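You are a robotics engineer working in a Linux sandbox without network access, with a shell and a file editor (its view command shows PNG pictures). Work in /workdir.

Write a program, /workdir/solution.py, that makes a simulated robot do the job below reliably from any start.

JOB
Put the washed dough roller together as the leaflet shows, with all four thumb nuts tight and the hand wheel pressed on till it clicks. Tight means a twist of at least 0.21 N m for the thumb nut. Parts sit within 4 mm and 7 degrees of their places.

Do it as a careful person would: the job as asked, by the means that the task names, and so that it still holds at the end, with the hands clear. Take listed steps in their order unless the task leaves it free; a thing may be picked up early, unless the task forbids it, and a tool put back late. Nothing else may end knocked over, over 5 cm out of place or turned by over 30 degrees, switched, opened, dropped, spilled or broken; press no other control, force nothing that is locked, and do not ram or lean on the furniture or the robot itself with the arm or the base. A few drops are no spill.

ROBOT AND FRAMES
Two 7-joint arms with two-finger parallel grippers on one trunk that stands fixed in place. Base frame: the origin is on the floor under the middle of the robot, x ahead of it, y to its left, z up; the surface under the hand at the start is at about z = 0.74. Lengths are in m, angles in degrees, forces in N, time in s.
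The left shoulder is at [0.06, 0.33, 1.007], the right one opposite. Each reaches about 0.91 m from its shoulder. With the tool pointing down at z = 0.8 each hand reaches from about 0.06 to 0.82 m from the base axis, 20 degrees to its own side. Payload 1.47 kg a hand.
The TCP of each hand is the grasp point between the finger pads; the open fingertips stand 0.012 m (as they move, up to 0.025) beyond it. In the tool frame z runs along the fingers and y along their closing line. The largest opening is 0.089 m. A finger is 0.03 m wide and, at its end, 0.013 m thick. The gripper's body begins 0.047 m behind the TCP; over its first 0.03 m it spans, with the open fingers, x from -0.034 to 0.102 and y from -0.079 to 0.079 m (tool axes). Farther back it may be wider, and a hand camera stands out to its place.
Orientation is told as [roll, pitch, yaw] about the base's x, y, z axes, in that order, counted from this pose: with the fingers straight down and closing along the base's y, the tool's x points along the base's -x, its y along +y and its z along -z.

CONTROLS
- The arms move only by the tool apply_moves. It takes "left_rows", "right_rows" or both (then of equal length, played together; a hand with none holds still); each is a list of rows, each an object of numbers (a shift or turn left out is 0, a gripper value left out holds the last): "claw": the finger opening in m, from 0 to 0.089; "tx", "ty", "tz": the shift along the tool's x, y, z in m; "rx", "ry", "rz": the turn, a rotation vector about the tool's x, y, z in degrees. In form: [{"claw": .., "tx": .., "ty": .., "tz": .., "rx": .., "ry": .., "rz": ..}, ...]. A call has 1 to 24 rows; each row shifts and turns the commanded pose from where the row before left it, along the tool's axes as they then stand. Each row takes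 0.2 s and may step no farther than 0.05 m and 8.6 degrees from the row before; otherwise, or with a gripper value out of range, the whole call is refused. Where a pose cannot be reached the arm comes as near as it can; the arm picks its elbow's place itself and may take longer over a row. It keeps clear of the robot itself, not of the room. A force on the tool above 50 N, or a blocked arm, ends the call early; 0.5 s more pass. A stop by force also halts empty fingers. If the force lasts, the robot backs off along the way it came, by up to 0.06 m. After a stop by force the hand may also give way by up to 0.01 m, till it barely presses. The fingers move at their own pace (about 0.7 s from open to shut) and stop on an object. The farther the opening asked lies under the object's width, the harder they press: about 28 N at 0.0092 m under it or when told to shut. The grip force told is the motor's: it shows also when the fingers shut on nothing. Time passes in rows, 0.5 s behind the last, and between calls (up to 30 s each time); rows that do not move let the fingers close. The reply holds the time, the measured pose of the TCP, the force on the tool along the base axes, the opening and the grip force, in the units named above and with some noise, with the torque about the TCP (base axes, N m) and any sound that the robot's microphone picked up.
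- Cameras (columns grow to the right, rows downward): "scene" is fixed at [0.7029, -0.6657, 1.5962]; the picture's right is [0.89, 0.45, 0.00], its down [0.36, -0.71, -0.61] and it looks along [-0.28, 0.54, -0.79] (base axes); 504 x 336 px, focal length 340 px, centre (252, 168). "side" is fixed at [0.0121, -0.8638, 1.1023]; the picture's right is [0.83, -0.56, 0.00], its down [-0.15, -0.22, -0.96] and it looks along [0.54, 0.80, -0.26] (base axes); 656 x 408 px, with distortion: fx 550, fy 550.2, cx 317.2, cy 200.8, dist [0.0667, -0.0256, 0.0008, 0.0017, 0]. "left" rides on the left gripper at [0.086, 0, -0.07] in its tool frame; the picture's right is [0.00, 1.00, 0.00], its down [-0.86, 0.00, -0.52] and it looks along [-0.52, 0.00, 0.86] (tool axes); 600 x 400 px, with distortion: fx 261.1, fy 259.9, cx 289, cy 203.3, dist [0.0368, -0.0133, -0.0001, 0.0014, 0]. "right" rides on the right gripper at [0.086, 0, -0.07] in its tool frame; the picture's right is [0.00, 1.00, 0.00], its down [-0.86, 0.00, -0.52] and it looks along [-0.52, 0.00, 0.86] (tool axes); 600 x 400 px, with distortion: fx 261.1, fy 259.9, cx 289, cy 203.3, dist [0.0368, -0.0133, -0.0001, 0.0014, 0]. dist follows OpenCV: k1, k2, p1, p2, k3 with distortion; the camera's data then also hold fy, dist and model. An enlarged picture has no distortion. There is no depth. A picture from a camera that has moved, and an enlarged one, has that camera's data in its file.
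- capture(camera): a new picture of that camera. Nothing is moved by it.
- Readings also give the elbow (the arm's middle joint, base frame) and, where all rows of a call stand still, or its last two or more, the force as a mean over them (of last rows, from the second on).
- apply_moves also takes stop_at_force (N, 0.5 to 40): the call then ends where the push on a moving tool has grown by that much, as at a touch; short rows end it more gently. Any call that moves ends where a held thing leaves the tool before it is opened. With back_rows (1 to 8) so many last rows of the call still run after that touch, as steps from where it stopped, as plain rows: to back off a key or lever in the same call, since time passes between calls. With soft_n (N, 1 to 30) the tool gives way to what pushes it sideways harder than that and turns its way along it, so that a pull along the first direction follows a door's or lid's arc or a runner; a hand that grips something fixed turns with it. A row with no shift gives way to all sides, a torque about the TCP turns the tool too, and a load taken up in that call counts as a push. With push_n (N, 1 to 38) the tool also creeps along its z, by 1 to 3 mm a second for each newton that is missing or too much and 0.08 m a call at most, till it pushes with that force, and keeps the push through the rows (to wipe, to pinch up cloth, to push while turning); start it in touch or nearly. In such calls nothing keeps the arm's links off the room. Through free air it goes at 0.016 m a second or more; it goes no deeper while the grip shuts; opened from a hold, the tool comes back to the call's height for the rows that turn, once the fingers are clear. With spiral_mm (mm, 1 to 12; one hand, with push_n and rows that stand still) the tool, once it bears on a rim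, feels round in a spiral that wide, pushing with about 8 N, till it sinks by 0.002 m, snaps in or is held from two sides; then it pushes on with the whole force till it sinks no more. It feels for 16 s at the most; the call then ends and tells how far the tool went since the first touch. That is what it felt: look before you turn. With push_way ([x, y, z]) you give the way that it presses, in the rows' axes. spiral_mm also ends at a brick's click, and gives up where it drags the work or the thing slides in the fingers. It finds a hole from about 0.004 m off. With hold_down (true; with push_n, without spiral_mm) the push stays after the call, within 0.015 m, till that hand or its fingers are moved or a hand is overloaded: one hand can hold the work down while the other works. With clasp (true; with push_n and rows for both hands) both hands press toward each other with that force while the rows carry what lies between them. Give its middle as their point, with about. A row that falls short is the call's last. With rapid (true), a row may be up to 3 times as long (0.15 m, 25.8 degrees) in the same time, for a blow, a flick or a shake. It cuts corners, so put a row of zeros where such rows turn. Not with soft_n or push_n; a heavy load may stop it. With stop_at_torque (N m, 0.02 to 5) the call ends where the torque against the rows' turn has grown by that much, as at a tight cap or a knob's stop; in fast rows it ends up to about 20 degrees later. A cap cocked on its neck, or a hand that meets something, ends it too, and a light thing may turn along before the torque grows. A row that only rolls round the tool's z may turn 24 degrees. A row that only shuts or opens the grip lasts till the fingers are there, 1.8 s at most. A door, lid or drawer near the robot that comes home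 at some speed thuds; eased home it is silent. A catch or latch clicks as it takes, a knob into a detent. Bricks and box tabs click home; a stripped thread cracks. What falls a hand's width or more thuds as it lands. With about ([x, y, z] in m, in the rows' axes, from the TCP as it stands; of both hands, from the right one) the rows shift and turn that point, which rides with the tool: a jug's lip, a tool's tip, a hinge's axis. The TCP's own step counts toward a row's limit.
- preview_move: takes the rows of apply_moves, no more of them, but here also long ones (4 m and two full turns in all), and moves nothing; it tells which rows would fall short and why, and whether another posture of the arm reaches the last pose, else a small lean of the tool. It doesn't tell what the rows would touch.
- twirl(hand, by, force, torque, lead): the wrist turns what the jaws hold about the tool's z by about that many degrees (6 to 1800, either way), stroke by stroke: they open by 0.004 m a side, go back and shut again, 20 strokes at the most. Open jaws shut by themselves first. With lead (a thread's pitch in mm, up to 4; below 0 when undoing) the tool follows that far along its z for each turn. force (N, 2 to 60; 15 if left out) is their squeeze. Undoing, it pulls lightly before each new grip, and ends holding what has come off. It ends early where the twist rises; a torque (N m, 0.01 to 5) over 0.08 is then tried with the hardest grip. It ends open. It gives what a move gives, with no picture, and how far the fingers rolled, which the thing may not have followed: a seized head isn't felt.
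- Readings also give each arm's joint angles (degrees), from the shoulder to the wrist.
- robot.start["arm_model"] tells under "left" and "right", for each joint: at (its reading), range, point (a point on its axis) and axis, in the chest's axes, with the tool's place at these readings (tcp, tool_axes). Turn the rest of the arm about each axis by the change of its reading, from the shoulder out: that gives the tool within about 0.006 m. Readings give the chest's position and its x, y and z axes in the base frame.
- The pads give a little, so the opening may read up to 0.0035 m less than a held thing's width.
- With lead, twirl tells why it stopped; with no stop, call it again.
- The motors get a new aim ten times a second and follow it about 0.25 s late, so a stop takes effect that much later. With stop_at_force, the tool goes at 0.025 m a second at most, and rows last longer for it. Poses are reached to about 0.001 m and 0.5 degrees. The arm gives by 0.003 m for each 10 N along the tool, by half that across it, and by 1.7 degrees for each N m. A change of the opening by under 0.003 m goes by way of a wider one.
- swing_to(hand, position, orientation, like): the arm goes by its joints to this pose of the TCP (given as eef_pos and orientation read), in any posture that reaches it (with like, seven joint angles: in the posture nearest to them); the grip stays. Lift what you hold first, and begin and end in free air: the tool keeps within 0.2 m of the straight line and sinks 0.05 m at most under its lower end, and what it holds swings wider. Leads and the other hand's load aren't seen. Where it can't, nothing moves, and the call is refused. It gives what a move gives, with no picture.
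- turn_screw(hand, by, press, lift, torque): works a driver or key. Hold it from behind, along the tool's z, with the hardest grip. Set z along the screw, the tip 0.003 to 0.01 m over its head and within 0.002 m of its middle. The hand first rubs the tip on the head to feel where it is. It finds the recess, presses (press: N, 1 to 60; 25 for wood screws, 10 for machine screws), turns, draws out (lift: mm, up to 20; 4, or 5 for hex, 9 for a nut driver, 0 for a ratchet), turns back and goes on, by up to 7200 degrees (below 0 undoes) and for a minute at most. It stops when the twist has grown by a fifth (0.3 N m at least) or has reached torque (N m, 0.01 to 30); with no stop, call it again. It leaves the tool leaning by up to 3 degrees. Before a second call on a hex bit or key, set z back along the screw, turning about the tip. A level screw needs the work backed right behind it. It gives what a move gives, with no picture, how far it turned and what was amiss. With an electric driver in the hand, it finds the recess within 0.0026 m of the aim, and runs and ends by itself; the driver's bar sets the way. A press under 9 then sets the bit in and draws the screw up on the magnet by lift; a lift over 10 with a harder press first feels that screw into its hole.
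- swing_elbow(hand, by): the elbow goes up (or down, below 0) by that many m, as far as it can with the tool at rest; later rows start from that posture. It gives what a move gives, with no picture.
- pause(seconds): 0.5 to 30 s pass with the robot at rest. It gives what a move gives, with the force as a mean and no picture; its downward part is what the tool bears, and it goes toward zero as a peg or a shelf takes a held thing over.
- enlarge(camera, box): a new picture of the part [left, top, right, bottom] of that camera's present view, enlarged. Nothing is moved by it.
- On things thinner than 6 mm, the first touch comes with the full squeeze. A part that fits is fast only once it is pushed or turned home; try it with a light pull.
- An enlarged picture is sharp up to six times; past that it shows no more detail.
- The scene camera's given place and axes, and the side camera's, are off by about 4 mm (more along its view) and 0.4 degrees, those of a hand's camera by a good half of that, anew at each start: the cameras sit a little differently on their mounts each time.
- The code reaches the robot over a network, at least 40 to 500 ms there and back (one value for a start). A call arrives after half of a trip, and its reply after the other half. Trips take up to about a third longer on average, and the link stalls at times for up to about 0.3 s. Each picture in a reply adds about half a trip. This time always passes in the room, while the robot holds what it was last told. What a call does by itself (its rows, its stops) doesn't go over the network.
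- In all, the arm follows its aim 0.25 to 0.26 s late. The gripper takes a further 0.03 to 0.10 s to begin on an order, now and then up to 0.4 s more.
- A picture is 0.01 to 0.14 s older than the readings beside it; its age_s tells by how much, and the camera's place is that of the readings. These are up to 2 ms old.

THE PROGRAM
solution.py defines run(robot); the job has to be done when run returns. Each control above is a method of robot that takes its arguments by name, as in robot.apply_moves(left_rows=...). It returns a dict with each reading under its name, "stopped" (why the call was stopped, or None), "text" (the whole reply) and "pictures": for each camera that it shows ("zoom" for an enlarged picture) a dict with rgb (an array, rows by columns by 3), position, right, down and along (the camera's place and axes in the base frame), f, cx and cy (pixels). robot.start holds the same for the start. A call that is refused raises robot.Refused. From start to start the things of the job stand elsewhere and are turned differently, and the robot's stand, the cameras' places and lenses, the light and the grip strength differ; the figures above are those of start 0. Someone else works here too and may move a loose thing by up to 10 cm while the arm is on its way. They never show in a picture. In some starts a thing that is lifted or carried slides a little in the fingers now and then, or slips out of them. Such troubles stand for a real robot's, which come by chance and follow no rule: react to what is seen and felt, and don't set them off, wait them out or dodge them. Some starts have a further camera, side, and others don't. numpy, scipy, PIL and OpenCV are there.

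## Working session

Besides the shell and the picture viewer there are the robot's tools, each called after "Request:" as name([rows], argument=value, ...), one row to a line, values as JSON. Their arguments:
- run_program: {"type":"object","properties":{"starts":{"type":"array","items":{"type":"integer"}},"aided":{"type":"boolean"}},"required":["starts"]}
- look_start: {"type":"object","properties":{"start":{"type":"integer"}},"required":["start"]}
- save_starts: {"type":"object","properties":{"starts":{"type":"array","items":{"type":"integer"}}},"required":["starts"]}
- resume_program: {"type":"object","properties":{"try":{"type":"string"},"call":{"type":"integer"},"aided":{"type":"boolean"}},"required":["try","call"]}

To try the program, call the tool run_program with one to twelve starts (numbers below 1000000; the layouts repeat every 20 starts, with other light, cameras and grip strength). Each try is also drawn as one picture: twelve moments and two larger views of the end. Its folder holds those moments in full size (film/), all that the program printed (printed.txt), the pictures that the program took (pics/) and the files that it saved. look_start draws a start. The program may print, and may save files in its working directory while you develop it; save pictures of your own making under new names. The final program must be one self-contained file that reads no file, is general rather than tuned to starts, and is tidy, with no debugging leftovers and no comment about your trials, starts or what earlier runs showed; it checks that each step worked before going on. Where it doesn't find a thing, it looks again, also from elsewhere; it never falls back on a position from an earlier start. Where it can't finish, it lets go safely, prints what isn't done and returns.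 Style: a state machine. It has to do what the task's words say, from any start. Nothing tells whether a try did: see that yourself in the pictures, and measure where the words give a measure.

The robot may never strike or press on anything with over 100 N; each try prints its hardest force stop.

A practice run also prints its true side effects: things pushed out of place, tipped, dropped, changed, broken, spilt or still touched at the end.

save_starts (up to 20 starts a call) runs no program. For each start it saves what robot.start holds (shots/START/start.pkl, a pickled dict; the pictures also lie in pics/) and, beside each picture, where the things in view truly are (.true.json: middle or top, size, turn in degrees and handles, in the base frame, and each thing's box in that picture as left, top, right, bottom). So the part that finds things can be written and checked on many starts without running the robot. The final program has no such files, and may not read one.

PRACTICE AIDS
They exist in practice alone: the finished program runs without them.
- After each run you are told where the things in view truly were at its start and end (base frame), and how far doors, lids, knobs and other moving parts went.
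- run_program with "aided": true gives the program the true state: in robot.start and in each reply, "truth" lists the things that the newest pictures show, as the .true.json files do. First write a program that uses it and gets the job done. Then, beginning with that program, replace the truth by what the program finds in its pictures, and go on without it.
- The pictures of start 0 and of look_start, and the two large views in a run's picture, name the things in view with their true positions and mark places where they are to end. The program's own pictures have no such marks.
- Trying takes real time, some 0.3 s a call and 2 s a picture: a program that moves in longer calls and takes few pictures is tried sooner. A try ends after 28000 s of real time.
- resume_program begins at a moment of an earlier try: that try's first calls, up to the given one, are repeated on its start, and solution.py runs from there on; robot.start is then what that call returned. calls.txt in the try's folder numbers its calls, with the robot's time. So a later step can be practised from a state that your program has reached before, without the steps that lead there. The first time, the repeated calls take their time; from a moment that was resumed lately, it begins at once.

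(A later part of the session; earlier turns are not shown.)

```bash
cd /workdir && cat src/20_arm.py src/36_relief.py src/40_scene.py
```

```text
# ------------------------------------------------------------------ arms

class Trouble(Exception):
    """A step did not work out; the state machine decides what follows."""


class Dropped(Trouble):
    """The held part has left the fingers."""


class Arm:
    """One arm: where it is, where it can go, and the calls that move it."""

    def __init__(self, robot, side):
        self.robot, self.side = robot, side
        self.sign = 1 if side == "left" else -1
        model = robot.start["arm_model"][side]
        chest, along = np.array(robot.start["chest position"]), np.array(model["tool_axes"][2])
        points, tcp = chest + model["point"], chest + model["tcp"]
        self.joints = list(zip(points, unit(np.array(model["axis"])), model["at"]))
        self.limits, self.first_tool = np.transpose(model["range"]), pose(tcp, np.transpose(model["tool_axes"]))
        self.shoulder = points[1]
        self.length = np.linalg.norm(points[3] - points[1]) + np.linalg.norm(points[4] - points[3])
        self.wrist_behind = (tcp - points[5]) @ along
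        self.wrist_aside = np.linalg.norm(tcp - points[5] - self.wrist_behind * along)
        self.shunned, self.heard = [], ""
        self.read(robot.start)
        self.camera = Camera(self)

    def read(self, reply):
        self.reply = reply
        self.heard += reply.get("heard") or ""
        self.now = tool_pose(reply[self.side + "_eef_pos"], reply[self.side + "_orientation"])
        self.width = reply[self.side + "_width"]
        self.force = np.array(reply.get(self.side + "_mean force", reply[self.side + "_wrist_force"]))
        self.angles = np.array(reply[self.side + "_joint angles"], float)
        self.roll = self.sign * self.angles[6]

    def tool_at(self, angles):
        """The tool's pose at these joint angles, and the twist that each joint gives it there."""
        at, hinges = np.eye(4), []
        for (point, axis, first), angle in zip(self.joints, angles):
            hinges.append((carry(at, point), at[:3, :3] @ axis))
            at = at @ pose(point) @ turn(axis, angle - first) @ pose(-point)
        at, (points, axes) = at @ self.first_tool, np.swapaxes(hinges, 0, 1)
        return at, np.c_[np.cross(axes, at[:3, 3] - points), axes].T

    def posture(self, tool, like=None):
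        """Joint angles for the pose, with the elbow at its highest or as in `like`; None if there are none."""
        angles = (-self.sign * self.bearing(tool), 0, 0, 100, 0, 80, self.sign * self.roll_for(tool)) if like is None else like
        for _ in range(25):
            at, rates = self.tool_at(angles)
            error, rates[:, 2] = twist_between(at, tool), 0
            if np.abs(error).max() < 0.001:
                return angles if (self.limits[0] < angles).all() and (angles < self.limits[1]).all() else None
            angles = angles + np.clip(np.degrees(np.linalg.lstsq(rates, error, rcond=1e-3)[0]), -20, 20)
        return None

    def bearing(self, tool):
        return np.degrees(np.arctan2(tool[1, 3] - self.shoulder[1], tool[0, 3] - self.shoulder[0]))

    def roll_for(self, tool):
        """About where the last joint stands at this pose, in degrees from its middle, counted like a yaw."""
        return wrapped(lean_and_yaw(tool)[1] - self.bearing(tool) - 180)

    def slack(self, tool):
        """How far this pose is from where the arm would be fully stretched or fully folded."""
        to_hand = tool[:3, 3] - self.wrist_behind * tool[:3, 2] - self.shoulder
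        along = to_hand @ tool[:3, 2]
        stretch = np.hypot(np.linalg.norm(to_hand - along * tool[:3, 2]) - self.wrist_aside, along)
        return min(self.length - stretch, stretch - 0.12, np.hypot(*to_hand[:2]) - 0.14)

    def strain(self, tool):
        """How little the arm likes this pose; infinite if it is out of reach or has failed before."""
        slack = self.slack(tool)
        roll = abs(self.roll_for(tool)) if slack > 0.012 else np.inf
        if roll > 145 or any((np.array(apart(tool, other)) < (0.012, 12)).all() for other in self.shunned):
            return np.inf
        return (roll / 145) ** 4 + max(0.0, 0.05 - slack) * 30

    def pulled_in(self, tool):
        """The pose, drawn level toward the shoulder as far as it takes to reach it."""
        way = (self.shoulder - tool[:3, 3]) * (1, 1, 0)
        for _ in range(60):
            if self.slack(tool) > 0.01 or way @ way < 0.1:
                break
            tool = moved(tool, 0.005 * unit(way))
        return tool

    def between(self, start, goal, step, degrees=8.0):
        """Poses from start to goal, turning the way round that the last joint allows."""
        (lean, yaw), (goal_lean, goal_yaw) = lean_and_yaw(start), lean_and_yaw(goal)
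        roll = self.roll_for(start)
        if apart(start, self.now)[1] < 5:
            roll = self.roll + wrapped(roll - self.roll)
        spin = wrapped(goal_yaw - yaw)
        if abs(spin) > 10:
            spin = self.roll_for(goal) - roll + self.bearing(goal) - self.bearing(start)
        way = goal[:3, 3] - start[:3, 3]
        angle = np.hypot(spin, np.degrees(np.linalg.norm(goal_lean - lean)))
        angle *= np.sqrt(1 + np.linalg.norm([lean, goal_lean], axis=1).max() / 2)
        count = max(1, int(np.ceil(max(np.linalg.norm(way) / step, angle / degrees) - 1e-6)))
        return [upright_tool(start[:3, 3] + share * way, yaw + share * spin, lean + share * (goal_lean - lean))
                for share in np.arange(1, count + 1) / count]

    def line(self, start, goal):
        """Poses on the straightest way from start to goal that stays in reach."""
        return [self.pulled_in(at) for at in self.between(start, goal, 0.03)[:-1]] + [goal]

    def sweep(self, start, goal):
        """Poses on the way by the joints from start to goal; none if there is no such way close to the line."""
        first, last = self.posture(start, self.angles), self.posture(goal)
        if first is None or last is None:
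            return []
        poses = [self.tool_at(angles)[0] for angles in np.linspace(first, last, 3 + int(np.abs(last - first).max() / 4))]
        places = np.array(poses)[:, :3, 3]
        stray = np.linalg.norm(places - np.linspace(places[0], places[-1], len(places)), axis=1).max()
        return poses if stray < 0.17 and places[:, 2].min() > min(start[2, 3], goal[2, 3]) - 0.04 else []

    def rows_through(self, goals, step, degrees=8.0):
        poses = [self.now]
        for goal in goals:
            poses += self.between(poses[-1], goal, step, degrees)
        changes = [inverse(first) @ second for first, second in zip(poses, poses[1:])]
        return [dict(zip(("tx", "ty", "tz", "rx", "ry", "rz"),
                         np.r_[change[:3, 3], np.degrees(rotation_vector(change[:3, :3]))].tolist()))
                for change in changes]

    def can_reach(self, *goals):
        """Asks the robot whether the hand can come down to each of the goals in turn."""
        poses = []
        for goal in goals:
            over = self.pulled_in(moved(goal, (TABLE + 0.24 - goal[2, 3]) * Z))
            poses += [over, goal, over]
        rows = self.rows_through(poses[:-1], 0.4, 90)
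        return "fall short" not in self.robot.preview_move(**{self.side + "_rows": rows})["text"]

    def play(self, rows, **options):
        """Sends rows; returns why they were stopped, or None."""
        for first in range(0, len(rows), 24):
            self.read(self.robot.apply_moves(**{self.side + "_rows": rows[first:first + 24]}, **options))
            if self.reply["stopped"]:
                break
        return self.reply["stopped"]

    def move(self, *goals, step=0.04, claw=None, **options):
        """Goes through the goals in straight lines and comes to rest; returns why it was stopped, or None."""
        rows = self.rows_through(goals, step)
        if claw is not None:
            rows[0]["claw"] = float(claw)
        return self.play(rows + [{"tx": 0.0}] * 2, **options)

    def swing(self, goal):
        """Crosses free air by the joints, which leaves the elbow high and off the walls; else in a line."""
        if self.sweep(self.now, goal):
            with contextlib.suppress(self.robot.Refused):
                self.read(self.robot.swing_to(hand=self.side, position=goal[:3, 3].tolist(),
                                              orientation=orientation_of(goal), like=np.array(self.posture(goal)).tolist()))
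                return self.reply["stopped"]
        return self.move(*self.line(self.now, goal))

    def settle(self, goal, within=0.0007, along=Z):
        """Corrects the aim until the measured pose is the goal; along one way it need not be as exact."""
        for _ in range(4):
            error = self.now[:3, 3] - goal[:3, 3]
            distance = np.linalg.norm(error - 0.5 * (error @ along) * along)
            if distance < within and apart(self.now, goal)[1] < 0.6:
                break
            gain = 1.0 if distance > 0.0015 else 0.7
            if self.move(nudge(self.now, gain * twist_between(self.now, goal))):
                break

    def fingers(self, opening):
        self.play([{"claw": float(opening)}])


# ------------------------------------------------------------------ room to move in

class Relief:
    """The height of everything on the table, on a grid of 1 mm."""
    LOW, SIZE, CELL, UNIT = np.array([0.0, -0.85]), np.array([1100, 1750]), 0.001, 0.0001

    def __init__(self, bodies, ground=None):
        self.heights = np.zeros(self.SIZE[::-1], np.int16) if ground is None else ground.heights.copy()
        self.grown = {0: self.heights}
        for shape, at in bodies:
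            for solid in shape.solids:
                self.add(solid, at)

    def add(self, solid, at):
        cells = np.clip((carry(at, solid.corners)[:, :2] - self.LOW) / self.CELL + 0.5, 0, self.SIZE - 1).astype(int)
        (left, near), (right, far) = cells.min(0), cells.max(0) + 1
        x = self.LOW[0] + np.arange(left, right) * self.CELL
        y = self.LOW[1] + np.arange(near, far)[:, None] * self.CELL
        top, bottom = np.inf, -np.inf
        for normal, offset in zip(solid.planes[:, :3] @ at[:3, :3].T, solid.planes[:, 3]):
            rise = normal[2] if abs(normal[2]) > 1e-6 else 1e-6
            height = (normal @ at[:3, 3] - offset - normal[0] * x - normal[1] * y) / rise
            top, bottom = (np.minimum(top, height), bottom) if rise > 0 else (top, np.maximum(bottom, height))
        window = self.heights[near:far, left:right]
        window[:] = np.maximum(window, np.where(top >= bottom, (top - TABLE) / self.UNIT + 0.5, 0))

    def under(self, points, margin=0.0):
        """For each point, the height of the highest thing within the margin, sideways, of it."""
        cells = round(margin / self.CELL)
        if cells not in self.grown:
            form = cv2.MORPH_ELLIPSE if 1 < cells < 10 else cv2.MORPH_RECT
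            self.grown[cells] = cv2.dilate(self.heights, cv2.getStructuringElement(form, (2 * cells + 1,) * 2))
        column, row = (((points[..., k] - self.LOW[k]) / self.CELL + 0.5).astype(int) for k in (0, 1))
        return TABLE + self.grown[cells].take(row * self.SIZE[0] + column, mode="clip") * self.UNIT

    def lift(self, points, margin=0.0):
        """How far the points must rise to be over all that lies within the margin of them."""
        return (self.under(points, margin) - points[:, 2]).max()

    def rested(self, shape, at):
        return moved(at, self.lift(carry(at, shape.points)) * Z)

    def way_out(self, shape, at):
        """The shortest level shift that brings a part out from under all that hangs over it."""
        points = carry(at, shape.points)
        shifts = [distance * turned[:3, 0] for distance in np.arange(0, 0.1, 0.008) for turned in turns(Z, 30)]
        return next((by for by in shifts if self.lift(points + by) < 0.012), 0 * Z)

    def tightness(self, tool, width, opening):
        """How little room the hand has at this pose as it closes on a part; infinite if it has none."""
        fingers, rest = (carry(tool, points) for points in hand_skin(hand_at(width), hand_at(opening)))
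        if self.lift(fingers, 0.001) > -0.0012 or self.lift(rest, 0.002) > -0.002:
            return np.inf
        return (sum(cost for margin, cost in ((0.005, 0.3), (0.003, 0.8), (0.002, 1.2)) if self.lift(fingers, margin) > -0.0012)
                + sum(cost for margin, cost in ((0.009, 0.8), (0.005, 1.2), (0.003, 2.0)) if self.lift(rest, margin) > -margin))

    def route(self, arm, goal, opening, load=()):
        """Two poses, over the hand and over the goal, between which the hand and its load clear everything."""
        points = np.vstack([*hand_skin(hand_at(arm.width), hand_at(opening)), np.reshape(load, (-1, 3))])[::2]
        height = min(arm.now[2, 3], goal[2, 3])
        while True:
            ends = [arm.pulled_in(moved(at, (height - at[2, 3]) * Z)) if height > at[2, 3] + 0.002 else at
                    for at in (arm.now, goal)]
            lack = max(self.lift(carry(at, points), 0.02) for at in [ends[0], *arm.line(*ends), *arm.sweep(*ends)]) + 0.02
            if lack < 0 or height >= TABLE + 0.38:
                return ends
            height = min(height + min(lack, 0.06) + 0.006, TABLE + 0.38)


# ------------------------------------------------------------------ what is where

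CLUTTER_HEIGHT, CLUTTER_OVERHANG = 0.05, 0.014


@dataclass(eq=False)
class Thing:
    """A part on the table; until it is `exact`, it is only roughly known and needs a close look."""
    kind: Kind
    at: np.ndarray
    exact: bool = True

    @property
    def body(self):
        return self.kind.bulk if self.kind.patch and not self.exact else self.kind.shape, self.at

    @property
    def middle(self):
        return carry(self.at, self.kind.core)

    def surroundings(self, margin):
        return carry(self.at, box(*zip(self.kind.shape.middle - self.kind.shape.half - margin,
                                       self.kind.shape.middle + self.kind.shape.half + margin)).corners)


class Scene:
    """The base, the parts fitted to it, the loose parts, and everything else that is on the table."""
    BASE_FREEDOM = freedom((0.004, 0.004, 0.00005), (0, 0, 2.5))

    def __init__(self):
        self.base, self.fitted, self.loose = None, [], []
        self.leaflet, self.pegs, self.cradles = [], [], []
        self.blanks = []  # places where a close look showed no part
        self.bumps = []  # tool poses that the fingers could not get down to
        self.mishap = None  # the part that last went astray, where it was last known to be
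        self.front, self.ground, self.reliefs = 0.2, Relief([]), {}

    def bodies(self, without=None):
        machine = [self.base.body, *self.fitted_bodies(self.base.at)] if self.base else []
        return machine + [thing.body for thing in self.loose if thing is not without]

    def fitted_bodies(self, base_at):
        return [(step.kind.shape, base_at @ step.seat) for step in self.fitted]

    def relief(self, without=None):
        bodies = self.bodies(without)
        key = self.ground, *(at.tobytes() for _, at in bodies)
        if key not in self.reliefs:
            self.reliefs = {key: Relief(bodies, self.ground)}
        return self.reliefs[key]

    def neighbours(self, part):
        """The loose things that may be in the way of the fingers at this part, the nearest first."""
        def gap(thing):
            points = carry(inverse(thing.at) @ part.at, part.kind.shape.points)
            return min(solid.gap(points).min() for solid in thing.body[0].solids)
        return sorted((thing for thing in self.loose if thing is not part and gap(thing) < 0.03), key=gap)

    def read(self, views, wanted):
        """Finds the base, the wanted parts (a count for each kind) and the lie of the ground in the views."""
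        self.find_base(views)
        self.loose = []
        self.leaflet = find_leaflet(views) or self.leaflet
        self.front = self.find_front(views)
        hidden = [(Shape([solid]), UPRIGHT) for solid in self.leaflet]
        chart = self.chart(views, 0.003, self.bodies() + hidden, self.front - 0.04)
        for kind in wanted:
            if not kind.patch:
                self.find_large(chart, kind, wanted[kind])
        if not self.fitted:
            lying = [freedom(0.002, (0 if thing.kind.rolls else 1, 1, 2), thing.at[:3, :3])
                     for thing in self.loose]
            calibrate([self.base, *self.loose], [self.BASE_FREEDOM, *lying], views, [(0, 0.001), (0, 0.0005), (0, 0.0003), (0, 0)])
            self.pegs = self.pegs or [(FRAME_PEGS, thing.at) for thing in self.loose if thing.kind is FRAME]
        chart = self.chart(views, 0.002, self.bodies() + hidden, self.front + 0.002)
        self.map_ground(chart)
        for kind in sorted(wanted, key=lambda kind: -kind.patch):
            if kind.patch:
                self.find_small(chart, kind, wanted[kind])
        self.cradles = self.cradles or [thing.body for thing in self.loose
                                        if thing.kind in (STEEL_ROLLER, WOODEN_ROLLER, BAR, WHEEL)]

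    def chart(self, views, cell, known, near):
        middle = self.base.at[1, 3]
        return Chart(views, (near, middle - 0.68), (0.90, middle + 0.66), cell, known)

    def find_base(self, views):
        shape, found = BASE.shape, Fit(None)
        if self.base:
            found = fit(shape, self.base.at, views, self.fitted_bodies(self.base.at), self.BASE_FREEDOM)
        if found.support < 0.4:
            chart = Chart(views, (0.15, -0.45), (0.85, 0.55), 0.004)
            for guess in outline_guesses(chart, shape, standing(shape, UPRIGHT, TABLE), range(0, 180, 6), 3):
                found = best_of([found, fit(shape, guess, views, self.fitted_bodies(guess), self.BASE_FREEDOM)])
        if found.at is None:
            raise Trouble("the base is not to be seen")
        base = Thing(BASE, found.at)
        if not self.fitted:
            calibrate([base], [self.BASE_FREEDOM], views, [(0.008, 0), (0.006, 0), (0.003, 0), (0, 0.001), (0, 0.0005)])
            found = fit(shape, base.at, views, [], self.BASE_FREEDOM, wide=False)
        if found.support < 0.25:
            raise Trouble("the base is not to be seen")
        if self.base and self.base.at[:3, 0] @ base.at[:3, 0] < 0:
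            base.at = base.at @ turn(Z, 180)
        self.base = base

    def find_front(self, views):
        """The table's front edge: where the dark floor gives way to the light top."""
        middle = self.base.at[1, 3]
        chart = Chart(views, (0.12, middle - 0.35), (self.base.at[0, 3], middle + 0.35), 0.003)
        shade, weight = chart.blend(TABLE, View.shade)
        seen = weight > 0.25
        rises = (np.diff(shade.mean(2), axis=1) * (seen[:, 1:] & seen[:, :-1])).mean(0)
        return chart.places((ndimage.gaussian_filter1d(rises, 1).argmax() + 0.5, 0))[0]

    def doubt(self, place):
        return 0.3 * sum(np.linalg.norm((place - blank)[:2]) < 0.015 for blank in self.blanks)

    def large_guesses(self, chart, kind, count):
        """Batches of poses to try, with the merit that settles it: lying flat, leaning near a mishap, the best so far."""
        for rest, rise in itertools.product(kind.rests, (0.003, -0.008, 0.014)):
            yaws = range(0, 360 if kind is STEEL_ROLLER or rest is not UPRIGHT else 180, 6)
            yield outline_guesses(chart, kind.shape, standing(kind.shape, rest, BOARD_TOP + rise), yaws, count + 3), 0.44
        if self.mishap:
            near = Chart(chart.views, self.mishap.middle[:2] - 0.17, self.mishap.middle[:2] + 0.17, 0.004)
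            yield leaning_guesses(near, kind, self.relief(), 24), 0.44
        yield [], -np.inf

    def find_large(self, chart, kind, count):
        def promise(found):
            return found.merit() - self.doubt(carry(found.at, kind.core))

        fits = []
        for guesses, enough in self.large_guesses(chart, kind, count):
            fits += [take_on(kind, guess, chart.views, self.bodies()) for guess in guesses]
            for found in sorted(fits, key=promise, reverse=True):
                thing = Thing(kind, found.at, exact=found.merit() > 0.33)
                taken = any(np.linalg.norm(thing.middle - other.middle) < 0.03 for other in self.loose)
                if count and promise(found) > enough and found.merit() > 0.19 and found.count > 100 and not taken:
                    self.loose.append(thing)
                    chart.hide([thing.body])
                    count -= 1
            if not count:
                return

    def find_small(self, chart, kind, count):
        """Takes the best patches on the ground; after a mishap with such a part, also those on the machine."""
        colour, core, height = kind.shape.solids[0].colour, kind.core, kind.shape.half[2]
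        on_ground = patch_guesses(chart, colour, kind.patch, np.array([TABLE, BOARD_TOP]) + 1.2 * height, count + 4)
        guesses = [(self.ground.rested(kind.shape, pose(place - core)), score) for place, score in on_ground
                   if self.ground.lift(place[None]) < 0.01]
        if self.mishap and self.mishap.kind is kind:
            alike = [(shape, at) for shape, at in self.bodies() if shape.solids[0].colour == colour]
            near = Chart(chart.views, self.base.at[:2, 3] - 0.17, self.base.at[:2, 3] + 0.17, chart.cell,
                         alike + [thing.body for thing in self.loose])
            guesses += [(pose(place - core), score) for place, score
                        in patch_guesses(near, colour, kind.patch, TABLE + height + np.arange(0, 0.17, 0.004), 3)]
        for at, _ in sorted(guesses, key=lambda guess: self.doubt(carry(guess[0], core)) - guess[1]):
            thing = Thing(kind, at, exact=False)
            if count and all(np.linalg.norm((thing.middle - other.middle)[:2]) > kind.patch for other in self.loose
                             if other.kind is kind):
                self.loose.append(thing)
                chart.hide([thing.body])
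                count -= 1

    def map_ground(self, chart):
        """Maps the boards and the clutter; the room to the left of the boards is unknown and kept out of."""
        wood, weight = chart.blend(BOARD_TOP, lambda view: view.likeness(WOOD))
        boards = [cv2.boxPoints(cv2.minAreaRect(outline)) for outline in chart.patches(wood > 128, 0.07, 0.09)]
        odd = (weight > 0.25) & (wood / 255 + chart.colour(PLAIN, TABLE) + chart.colour(BLACK, TABLE) < 0.4)
        odd = cv2.fillPoly(odd.astype(np.uint8), [board.astype(np.int32) for board in boards], 0) if boards else odd
        feet = [chart.places(cv2.approxPolyDP(cv2.convexHull(outline), 1.5, True)[:, 0])
                for outline in chart.patches(odd, 0.02, 0.05)]
        clutter = [prism(foot, TABLE + CLUTTER_HEIGHT, CLUTTER_OVERHANG) for foot in feet]
        boards = [prism(chart.places(board), BOARD_TOP) for board in boards]
        left = max([self.base.at[1, 3] + 0.40] + [board.corners[:, 1].max() for board in boards]) + 0.16
        beyond = box((0, 1.1), (left, left + 0.3), (TABLE, TABLE + 0.6))
        self.ground = Relief([(Shape([*boards, *clutter, *self.leaflet, beyond]), UPRIGHT), *self.pegs])
        chart.hide([(Shape([prism(foot, TABLE + CLUTTER_HEIGHT)]), UPRIGHT) for foot in feet])

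    def orient(self, thing, views):
        """Finds out from close views how a part lies."""
        shape, core, blockers, found = thing.kind.shape, thing.kind.core, self.bodies(thing), Fit(thing.at)
        if not thing.kind.patch:
            return max((take_on(thing.kind, thing.at @ pose(pivot) @ flip @ pose(-pivot), views, blockers)
                        for pivot in (core, shape.solids[0].middle) for flip in FLIPS), key=Fit.merit)
        ground = self.relief(thing)
        for batch, degrees in zip(thing.kind.orientations, ((8, 8, 13), 15)):
            rough = []
            for turned in batch:
                start = moved(turned, thing.middle - carry(turned, core))
                start = moved(start, np.clip(ground.lift(carry(start, shape.points)), -0.006, 0.006) * Z)
                loose = freedom(0.0045, degrees, lever=-turned[:3, :3] @ core)
                rough.append(search(shape, start, views, [], loose, most=110, draws=600))
            for start in sorted(rough, key=lambda each: -each.support)[:6]:
                loose = freedom(0.0015, 6, lever=-start.at[:3, :3] @ core)
                found = best_of([found, fit(shape, start.at, views, blockers, loose)])
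            if found.support > 0.56:
                break
        return found

    def clearings(self, arms, radius):
        """The flattest open places: one for each arm and one for both."""
        relief, stride = Relief(self.cradles, self.relief()), 5
        heights = relief.heights[::stride, ::stride] * relief.UNIT + TABLE
        places = relief.LOW + np.dstack(np.mgrid[:heights.shape[0], :heights.shape[1]][::-1]) * stride * relief.CELL
        room = sum(ndimage.distance_transform_edt((np.abs(heights - level) < 0.001) & (places[..., 0] > self.front))
                   for level in (TABLE, BOARD_TOP)) * stride * relief.CELL
        awkward = [np.maximum(np.abs(np.linalg.norm(places - arm.shoulder[:2], axis=2) - 0.45) - 0.12, 0) for arm in arms]
        airy = ndimage.distance_transform_edt(heights < TABLE + 0.06) * stride * relief.CELL
        far = np.linalg.norm(places - self.base.at[:2, 3], axis=2)
        scores = np.minimum(room, radius + 0.015) + 0.3 * np.minimum(room, radius + 0.05) + 0.12 * np.minimum(airy, 0.2) - 0.03 * far
        return [places.reshape(-1, 2)[np.argmax(scores - 0.4 * cost)] for cost in (sum(awkward), *awkward)]
```

```bash
cd /workdir && cat dev/t_replan.py && cat dev/t_mc.py && cat dev/shim.py && cat dev/drops.py dev/cfgA.py dev/cfgB.py && cat dev/rec.py dev/lg.sh dev/sub.py; ls runs | tail -20
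```

```text
"""t_replan.py RUN surveyIndex kindprefix : planner on a recorded scene"""
__name__='x'; exec(open('/workdir/dev/t_mc.py').read())
def scene_at(run,k):
    r=Rec(run); e=[e for e in r.events if e[0]=='survey'][k]; g=[e for e in r.events if e[0]=='ground'][k]; l=[e for e in r.events if e[0]=='loose'][k]
    s=Scene(); s.ground.heights[:]=cv2.imdecode(np.frombuffer(g[1],np.uint8),-1).view(np.int16); s.front=g[2]
    s.base=Thing(BASE,e[4]); s.fitted=[LEAFLET[i] for i in e[5]]; s.loose=[Thing(KINDS[n],a,x) for n,a,x in l[1]]
    return r,s,e
if len(sys.argv)>3:
    r,s,e=scene_at(sys.argv[1],int(sys.argv[2]))
    part=min([t for t in s.loose if t.kind.name.startswith(sys.argv[3])],key=lambda t:np.linalg.norm(t.middle-s.base.middle))
    t0=time.time(); pl=Planner(ARMS,s,part); p=pl.plan(on_table(part.at),[seat_of(st,s.base) for st in LEAFLET if st not in s.fitted and st.kind is part.kind])
    print(part.middle,part.at[:3,:3].round(2).tolist(),describe(p),p.arm and (p.arm.side,p.grip.width,p.grip.at[:3,3],p.pick.tool[:3,2],p.pick.cost),'%.1f s'%(time.time()-t0))
    im=relief_image(s.relief(),2); v=min([r.view(i) for i in e[2]],key=lambda v:np.linalg.norm(v.project(part.middle[None])[0]-v.size/2))
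    sheet([np.ascontiguousarray(im[::-1,::-1].transpose(1,0,2)),overlay(v,s.bodies())],2)
"""Monte-Carlo of the planner: t_mc.py mode n [kinds]; mode: open (every rest, open table) | near (against the base) | on (on the assembly)"""
exec(open('/workdir/dev/rec.py').read())
def scene_of(run,k=0):
    r=Rec(run); g=[e for e in r.events if e[0]=='ground'][k]; s=Scene()
    s.ground.heights[:]=cv2.imdecode(np.frombuffer(g[1],np.uint8),-1).view(np.int16); s.front=g[2]
    f=[f for f in r.fits('measure') if f.kind is BASE][0]; s.base=Thing(BASE,f.start); return s
ARMS=list(load(SURVEY_FILES[0])[0].values())
def describe(p): return 'NONE' if not p.arm else f"{p.cost:.0f}{'s' if p.grip.cost>=ROUGH else ''}{'' if p.goal.step else 'R'}"
if __name__=='__main__':
    mode,n=sys.argv[1],int(sys.argv[2]); rng=np.random.default_rng(1)
    scenes=[scene_of(r) for r in ('022_start48','022_start32','022_start33','022_start34','022_start35','022_start36')]
    for kind in dict.fromkeys(st.kind for st in LEAFLET):
        if sys.argv[3:] and kind.name not in sys.argv[3:]: continue
        out=[]; t0=time.time(); i=[st.kind for st in LEAFLET].index(kind); cnt=sum(st.kind is kind for st in LEAFLET)
        rests=kind.rests+([turn(Y,62)] if kind is WHEEL else [])
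        for k in range(n):
            s=scenes[k%6]; j=i+rng.integers(cnt); s.fitted=LEAFLET[:j]; s.loose=[]; rel=s.relief()
            rest=rests[k%len(rests)] if mode=='open' else rests[0] if rng.random()<.4 and kind is not FRAME else rests[1 if kind is FRAME else rng.integers(min(len(rests),3))]
            low=Relief([(Shape([BASE.shape.solids[0]]),s.base.at)],s.ground)
            for _ in range(5000):
                T=turn(Z,rng.uniform(0,360))@rest; c=s.base.at[:3,3]+np.r_[rng.uniform(-.3,.3,2),0]
                at=moved(T,c-carry(T,kind.shape.middle)); at=(rel if mode=='on' else s.ground).rested(kind.shape,at); P=carry(at,kind.shape.points)
                if P[:,0].min()<s.front or s.ground.lift(P*(1,1,0)+(0,0,TABLE))>.012: continue
                if mode=='open' and rel.lift(P,.03)<.012 and P[:,0].max()<.75: break
                if mode=='on' and P[:,2].min()>TABLE+.011 and (np.abs(carry(inverse(s.base.at),c)[:2])<(.1,.07)).all(): break
                if mode=='near' and low.lift(P)<.001 and np.min(BASE.shape.solids[0].gap(carry(inverse(s.base.at),P*(1,1,0)+(0,0,TABLE+.006))))<.015 and all(min(so.gap(carry(inverse(a),P)).min() for so in sh.solids)>0 for sh,a in s.bodies()): break
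            part=Thing(kind,at); s.loose=[part]
            pl=Planner(ARMS,s,part); p=pl.plan(on_table(at),[seat_of(st,s.base) for st in LEAFLET[j:] if st.kind is kind])
            w=np.linalg.norm(pl.relief.way_out(kind.shape,at))
            out.append(f"{[r is rest for r in rests].index(True)}:{describe(p)}{'>%.0f'%(w*1000) if w else ''}")
        print(f"{kind.name} ({len(kind.spare_grips)}) {(time.time()-t0)/n:.0f}s",*out,flush=True)


# ================= dev shim (logging only) =================
import pickle as _pk, time as _tm, sys as _sys, traceback as _tb, resource as _rs
np.set_printoptions(suppress=True, precision=1, linewidth=200)
_KINDS = (BASE, FRAME, STEEL_ROLLER, WOODEN_ROLLER, GAP_BLOCK, TOP_BLOCK, FEED_TABLE, BAR, NUT, WHEEL)
_S = dict(t=0.0, truth=[], n=0, t0=_tm.time(), job=None, pic=0, all={})
_log = open('log.txt', 'w'); _rec = open('rec.pkl', 'wb')
def _L(*a):
    print(f"{_S['t']:7.1f} {_tm.time()-_S['t0']:5.0f} #{_S['n']}", *a, file=_log, flush=True)
def _name(shape):
    for k in _KINDS:
        if k.shape is shape: return k.name
        if 'bulk' in k.__dict__ and k.bulk is shape: return 'bulk:' + k.name
def _vid(v):
    if not hasattr(v, 'vid'):
        v.vid = _S['pic'] = _S['pic'] + 1
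        _pk.dump(('view', v.vid, dict(png=cv2.imencode('.jpg', v.rgb, [cv2.IMWRITE_JPEG_QUALITY, 98, cv2.IMWRITE_JPEG_SAMPLING_FACTOR, cv2.IMWRITE_JPEG_SAMPLING_FACTOR_444])[1].tobytes(), focal=v.focal, centre=v.centre, tool=v.tool, mount=v.camera.mount,
                 cast=v.camera.cast, side=v.camera.arm.side, opening=2 * abs(v.hand[0].solids[0].corners[:, 1]).min())), _rec)
    return v.vid
def _err(name, at):
    k = [k for k in _KINDS if k.name == name][0]
    ts = [t for t in _S['truth'] if t['name'] == ('roller base' if k is BASE else name)]
    if not ts: return ''
    c = carry(at, k.shape.middle); t = min(ts, key=lambda t: np.linalg.norm(c - t['centre']))
    if np.linalg.norm(c - t['centre']) > .03: return 'err -'
    return f"err {1000*(c-t['centre'])} yaw {(heading(at)-t['yaw']+45)%90-45:.1f} tilt {np.degrees(np.arccos(np.clip(at[2,2],-1,1))):.1f}/{t['tilt']}"
class _Proxy:
    def __init__(s, r): s._r = r; s.Refused = r.Refused; s.start = r.start
    def __getattr__(s, name):
        f = getattr(s._r, name)
        def call(**kw):
            _S['n'] += 1
            try: r = f(**kw)
            except s.Refused as e:
                _L('   REFUSED', name, e, kw); raise
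            _S['t'] = r.get('time_s', _S['t'])
            if r.get('truth') is not None and r.get('pictures'): _S['truth'] = r['truth']; _S['all'].update({(t['name'], tuple(np.round(t['centre'], 2))): t for t in r['truth']})
            h = 'left' if 'left_rows' in kw or kw.get('hand') == 'left' else 'right'
            if name == 'preview_move':
                if 'fall short' in r['text']: _L('   preview', r['text'][:300])
            elif 'time_s' in r:
                rows = kw.get(h + '_rows', []); opts = {k: v for k, v in kw.items() if 'rows' not in k}
                extra = [l for l in r['text'].split('\n') if not l.startswith(('time_s', 'left_', 'right_', 'chest', 'left joints', 'right joints', 'truth'))]
                _L(f"     {h[0]} {len(rows)}r {opts or ''} p{np.array(r[h+'_eef_pos'])*1000} o{np.array(r[h+'_orientation'])} F{np.array(r.get(h+'_mean force', r[h+'_wrist_force']))} T{r[h+'_ft_torque']} w{r[h+'_width']*1000:.1f} e{np.array(r[h+'_elbow'])*100}", *extra, 'KEY heard' if r.get('heard') else '')
            if r.get('pictures') and name not in ('capture', 'enlarge'): _L('   (pictures in reply)', list(r['pictures']))
            return r
        return call
_fit = fit
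def fit(shape, start, views, blockers, loose, wide=True):
    found = _fit(shape, start, views, blockers, loose, wide)
    who = _sys._getframe(1).f_code.co_name
    if who == "steady_or_shifted":
        who = "measure" if _sys._getframe(2).f_code.co_name == "measure" else "check"
    if who not in ('take_on', 'orient', 'find_large', 'calibrate', '<genexpr>', 'find_astray', 'take_on'):
        ids = [_vid(v) for v in views]
        _pk.dump(('fit', who, _S['n'], _name(shape), start, ids, [(_name(s), a) for s, a in blockers], loose, wide, (found.at, found.support, found.count), _S['truth']), _rec); _rec.flush()
        tw = twist_between(start, found.at)
        _L(f"  fit {who} {_name(shape)} v{ids if len(ids)<5 else len(ids)} sup {found.support:.2f} n {found.count} d{1000*(carry(found.at,shape.middle)-carry(start,shape.middle))} r{np.degrees(tw[3:])}", _err(_name(shape), found.at))
    return found
_orient = Scene.orient
def _o(self, thing, views):
    t0 = _tm.process_time(); found = _orient(self, thing, views); ids = [_vid(v) for v in views]
    _pk.dump(('orient', _S['n'], thing.kind.name, thing.at, thing.exact, ids, [(_name(s), a) for s, a in self.bodies(thing)], (found.at, found.support, found.count), _S['truth']), _rec); _rec.flush()
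    _L(f"  orient {thing.kind.name} v{ids} sup {found.support:.2f}/{found.weakest:.2f} n {found.count} d{1000*(carry(found.at,thing.kind.core)-thing.middle)} z{found.at[2,:3]*10}", _err(thing.kind.name, found.at), f'{_tm.process_time()-t0:.1f}s')
    return found
Scene.orient = _o
_read = Scene.read
def _r(self, views, wanted, *more):
    _pk.dump(('survey', _S['n'], [_vid(v) for v in views], {k.name: n for k, n in wanted.items()}, self.base and self.base.at, [LEAFLET.index(s) for s in self.fitted]), _rec); _rec.flush()
    _read(self, views, wanted, *more)
    _pk.dump(('loose', [(t.kind.name, t.at, t.exact) for t in self.loose], list(_S['all'].values())), _rec); _S['all'] = {}
    _pk.dump(('ground', cv2.imencode('.png', self.ground.heights.view(np.uint16))[1].tobytes(), self.front), _rec)
    _L('  scene', [(t.kind.name, (t.middle * 1000).round().astype(int).tolist()) for t in [self.base] + self.loose], 'front', self.front)
Scene.read = _r
def _wrap(name):
    f = getattr(Assembly, name)
    def g(self):
        _L(name.upper(), self.part and self.part.kind.name); t0 = _tm.process_time()
        try: r = f(self)
        except Exception as e:
            _L('TROUBLE', name, repr(e)); raise
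        if name == 'plan':
            p = self.plan_made
            _L(f"  plan {p.arm.side} cost {p.cost:.1f} grip p{p.grip.at[:3,3]*1000} z{p.grip.at[:3,2]} w{p.grip.width} open {p.pick.opening:.3f} pick {p.pick.cost:.1f} goal {p.goal.step.seat[:3,3]*1000 if p.goal.step else ('RELAY', p.goal.at[:3,3]*1000)} {_tm.process_time()-t0:.1f}s")
        if name == 'choose' and globals().get('STOP_AFTER', 99) <= len(self.scene.fitted): return State.FINISH
        return r
    setattr(Assembly, name, g)
for _s in State:
    if _s is not State.END: _wrap(_s.name.lower())
def run(robot):
    try: Assembly(_Proxy(robot)).run()
    except Exception:
        _L(_tb.format_exc()); print(_tb.format_exc()[-900:])
    print(f"sim {_S['t']:.0f} s, real {_tm.time()-_S['t0']:.0f} s, cpu {_tm.process_time():.0f} s, {_S['n']} calls, {_rs.getrusage(0).ru_maxrss//1000} MB")
    _log.close(); _rec.close()

# ================= dev: lets go of parts on purpose, to exercise the recovery =================
_cross, _swing, _D = Assembly.cross, Arm.swing, dict(job=None, done=set(), rng=None)
DROP_SHARES = globals().get('DROP_SHARES', (0, 0, 0.25, 0.5))
def _c(self, arm, goal, claw=None):
    _D['job'] = self
    return _cross(self, arm, goal, claw)
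def _s(self, goal):
    job = _D['job']
    if _D['rng'] is None: _D['rng'] = np.random.default_rng(int(abs(self.angles).sum() * 10))
    if job.grip and job.goal.step and job.part.kind not in _D['done'] and job.part.kind.name in globals().get('DROP_KINDS', job.part.kind.name):
        _D['done'].add(job.part.kind)
        share = _D['rng'].choice(DROP_SHARES); line = self.line(self.now, goal)
        if share: self.move(*line[:max(1, int(share * len(line)))])
        _L('INJECT', job.part.kind.name, share, self.now[:3, 3] * 1000)
        self.play([{"claw": min(job.grip.width + 0.012, WIDEST)}, {"tx": 0.0}, {"tx": 0.0}]); self.fingers(0)
        return None
    return _swing(self, goal)
Assembly.cross, Arm.swing = _c, _s

DROP_KINDS = ('gap block', 'feed table', 'top block', 'top bar', 'thumb nut', 'hand wheel'); DROP_SHARES = (0, 0, 0.3, 0.6, 0.9)

DROP_KINDS = ('side frame', 'steel roller'); STOP_AFTER = 3; DROP_SHARES = (0, 0, 0.2, 0.5)
"""load rec.pkl of a run"""
exec(open('/workdir/dev/off.py').read())
class Rec:
    def __init__(s,run):
        s.run=run; s.raw={}; s.events=[]; s.cache={}
        f=open(f'/workdir/runs/{run}/rec.pkl','rb')
        while True:
            try: e=pickle.load(f)
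            except Exception: break
            if e[0]=='view': s.raw[e[1]]=e[2]
            else: s.events.append(e)
    def view(s,i):
        d=s.raw[i]; v=View.__new__(View)
        v.camera=type('Cam',(),dict(mount=d['mount'],cast=d['cast'],side=d['side']))()
        v.rgb=cv2.imdecode(np.frombuffer(d['png'],np.uint8),1); v.focal=d['focal']; v.centre=d['centre']; v.tool=d['tool']
        v.size=np.array(v.rgb.shape[1::-1]); v.matrix=np.vstack([np.c_[np.diag(v.focal),v.centre],Z]); v.hand=hand_at(d['opening']),v.tool; v.likenesses={}
        return v
    def fits(s,who=None,name=None):
        for e in s.events:
            if e[0]=='fit' and who in(None,e[1]) and (name is None or e[3] in name):
                yield types.SimpleNamespace(who=e[1],n=e[2],kind=KINDS[e[3]],start=e[4],ids=e[5],blockers=bodies_of(e[6]),loose=e[7],wide=e[8],at=e[9][0],support=e[9][1],count=e[9][2],truth=e[10])
    def orients(s):
        for e in s.events:
            if e[0]=='orient': yield types.SimpleNamespace(n=e[1],kind=KINDS[e[2]],start=e[3],exact=e[4],ids=e[5],blockers=bodies_of(e[6]),at=e[7][0],support=e[7][1],count=e[7][2],truth=e[8])
def bodies_of(l): return [(KINDS[n[5:]].bulk if n.startswith('bulk:') else KINDS[n].shape,a) for n,a in l]
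def crop(v,shape,at,blockers=(),size=440,pad=.25,marks=True):
    px=v.project(carry(at,shape.corners)); lo,hi=px.min(0),px.max(0); lo=np.maximum(lo,0); hi=np.minimum(hi,v.size); c=(lo+hi)/2; h=max((hi-lo).max()*(.5+pad),10); k=size/(2*h)
    M=np.array([[k,0,size/2-k*c[0]],[0,k,size/2-k*c[1]]]); im=cv2.warpAffine(v.rgb,M,(size,size),flags=cv2.INTER_CUBIC)
    m=Marks(v,shape,at,list(blockers),.002,2000)
    if m.count>=8 and marks:
        pl,w=m.match(np.zeros(m.count),0)
        for u,ww in zip(m.pixels@M[:,:2].T+M[:,2],w/np.maximum(m.weights,.01)): cv2.circle(im,(int(u[0]*16),int(u[1]*16)),20,(0,255,255) if ww>.3 else (255,0,255),-1,cv2.LINE_AA,4)
    return im
def truth_err(kind,at,truth):
    ts=[t for t in truth if KINDS.get(t['name']) is kind]; c=carry(at,kind.shape.middle)
    d=min([c-t['centre'] for t in ts],key=np.linalg.norm,default=np.ones(3))
    return d*1000 if np.linalg.norm(d)<.03 else np.full(3,np.nan)
#!/bin/bash
# lg.sh run from to : log lines between call numbers
awk -v a=$2 -v b=$3 '{n=substr($3,2)+0; if(n>=a&&n<=b) print}' /workdir/runs/$1/log.txt | sed -e 's/^ *\([0-9]*\)\.[0-9] *[0-9]* //' -e 's/  */ /g' -e "s/{'stop_at_force': \([0-9.]*\)}/sf\1/" -e "s/{'stop_at_torque': \([0-9.]*\)}/st\1/" -e 's/\[ /[/g' -e "s/0r {'hand'.*'like[^}]*}/swing/" -e 's/ T\[[^]]*\]//' -e 's/ e\[[^]]*\]//' -e 's/stopped in row.*was asked.*/STOP/' -e 's/; the commanded.*//' -e 's/ o\[\([^]]*\)\]/ o(\1)/' -e 's/ yaw [-0-9.]* tilt.*//' | sed -e "s/hardest press.*stops so far: [0-9]*//" | cut -c1-${W:-200}
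def sub(path,*pairs):
    path='/workdir/src/'+path; s=open(path).read()
    for a,b in zip(pairs[::2],pairs[1::2]):
        assert s.count(a)==1,(path,s.count(a),a)
        s=s.replace(a,b)
    open(path,'w').write(s)
def between(path,a,b,new):
    path='/workdir/src/'+path; s=open(path).read()
    i=s.index(a); j=s.index(b,i+1) if b else len(s)
    open(path,'w').write(s[:i]+new+s[j:])
022_start36
022_start48
023_start30
023_start37
023_start38
023_start39
023_start40
023_start44
024_start60
024_start61
024_start62
024_start64
024_start77
024_start78
025_start117
025_start118
026_start120
026_start124
026_start130
026_start139
```

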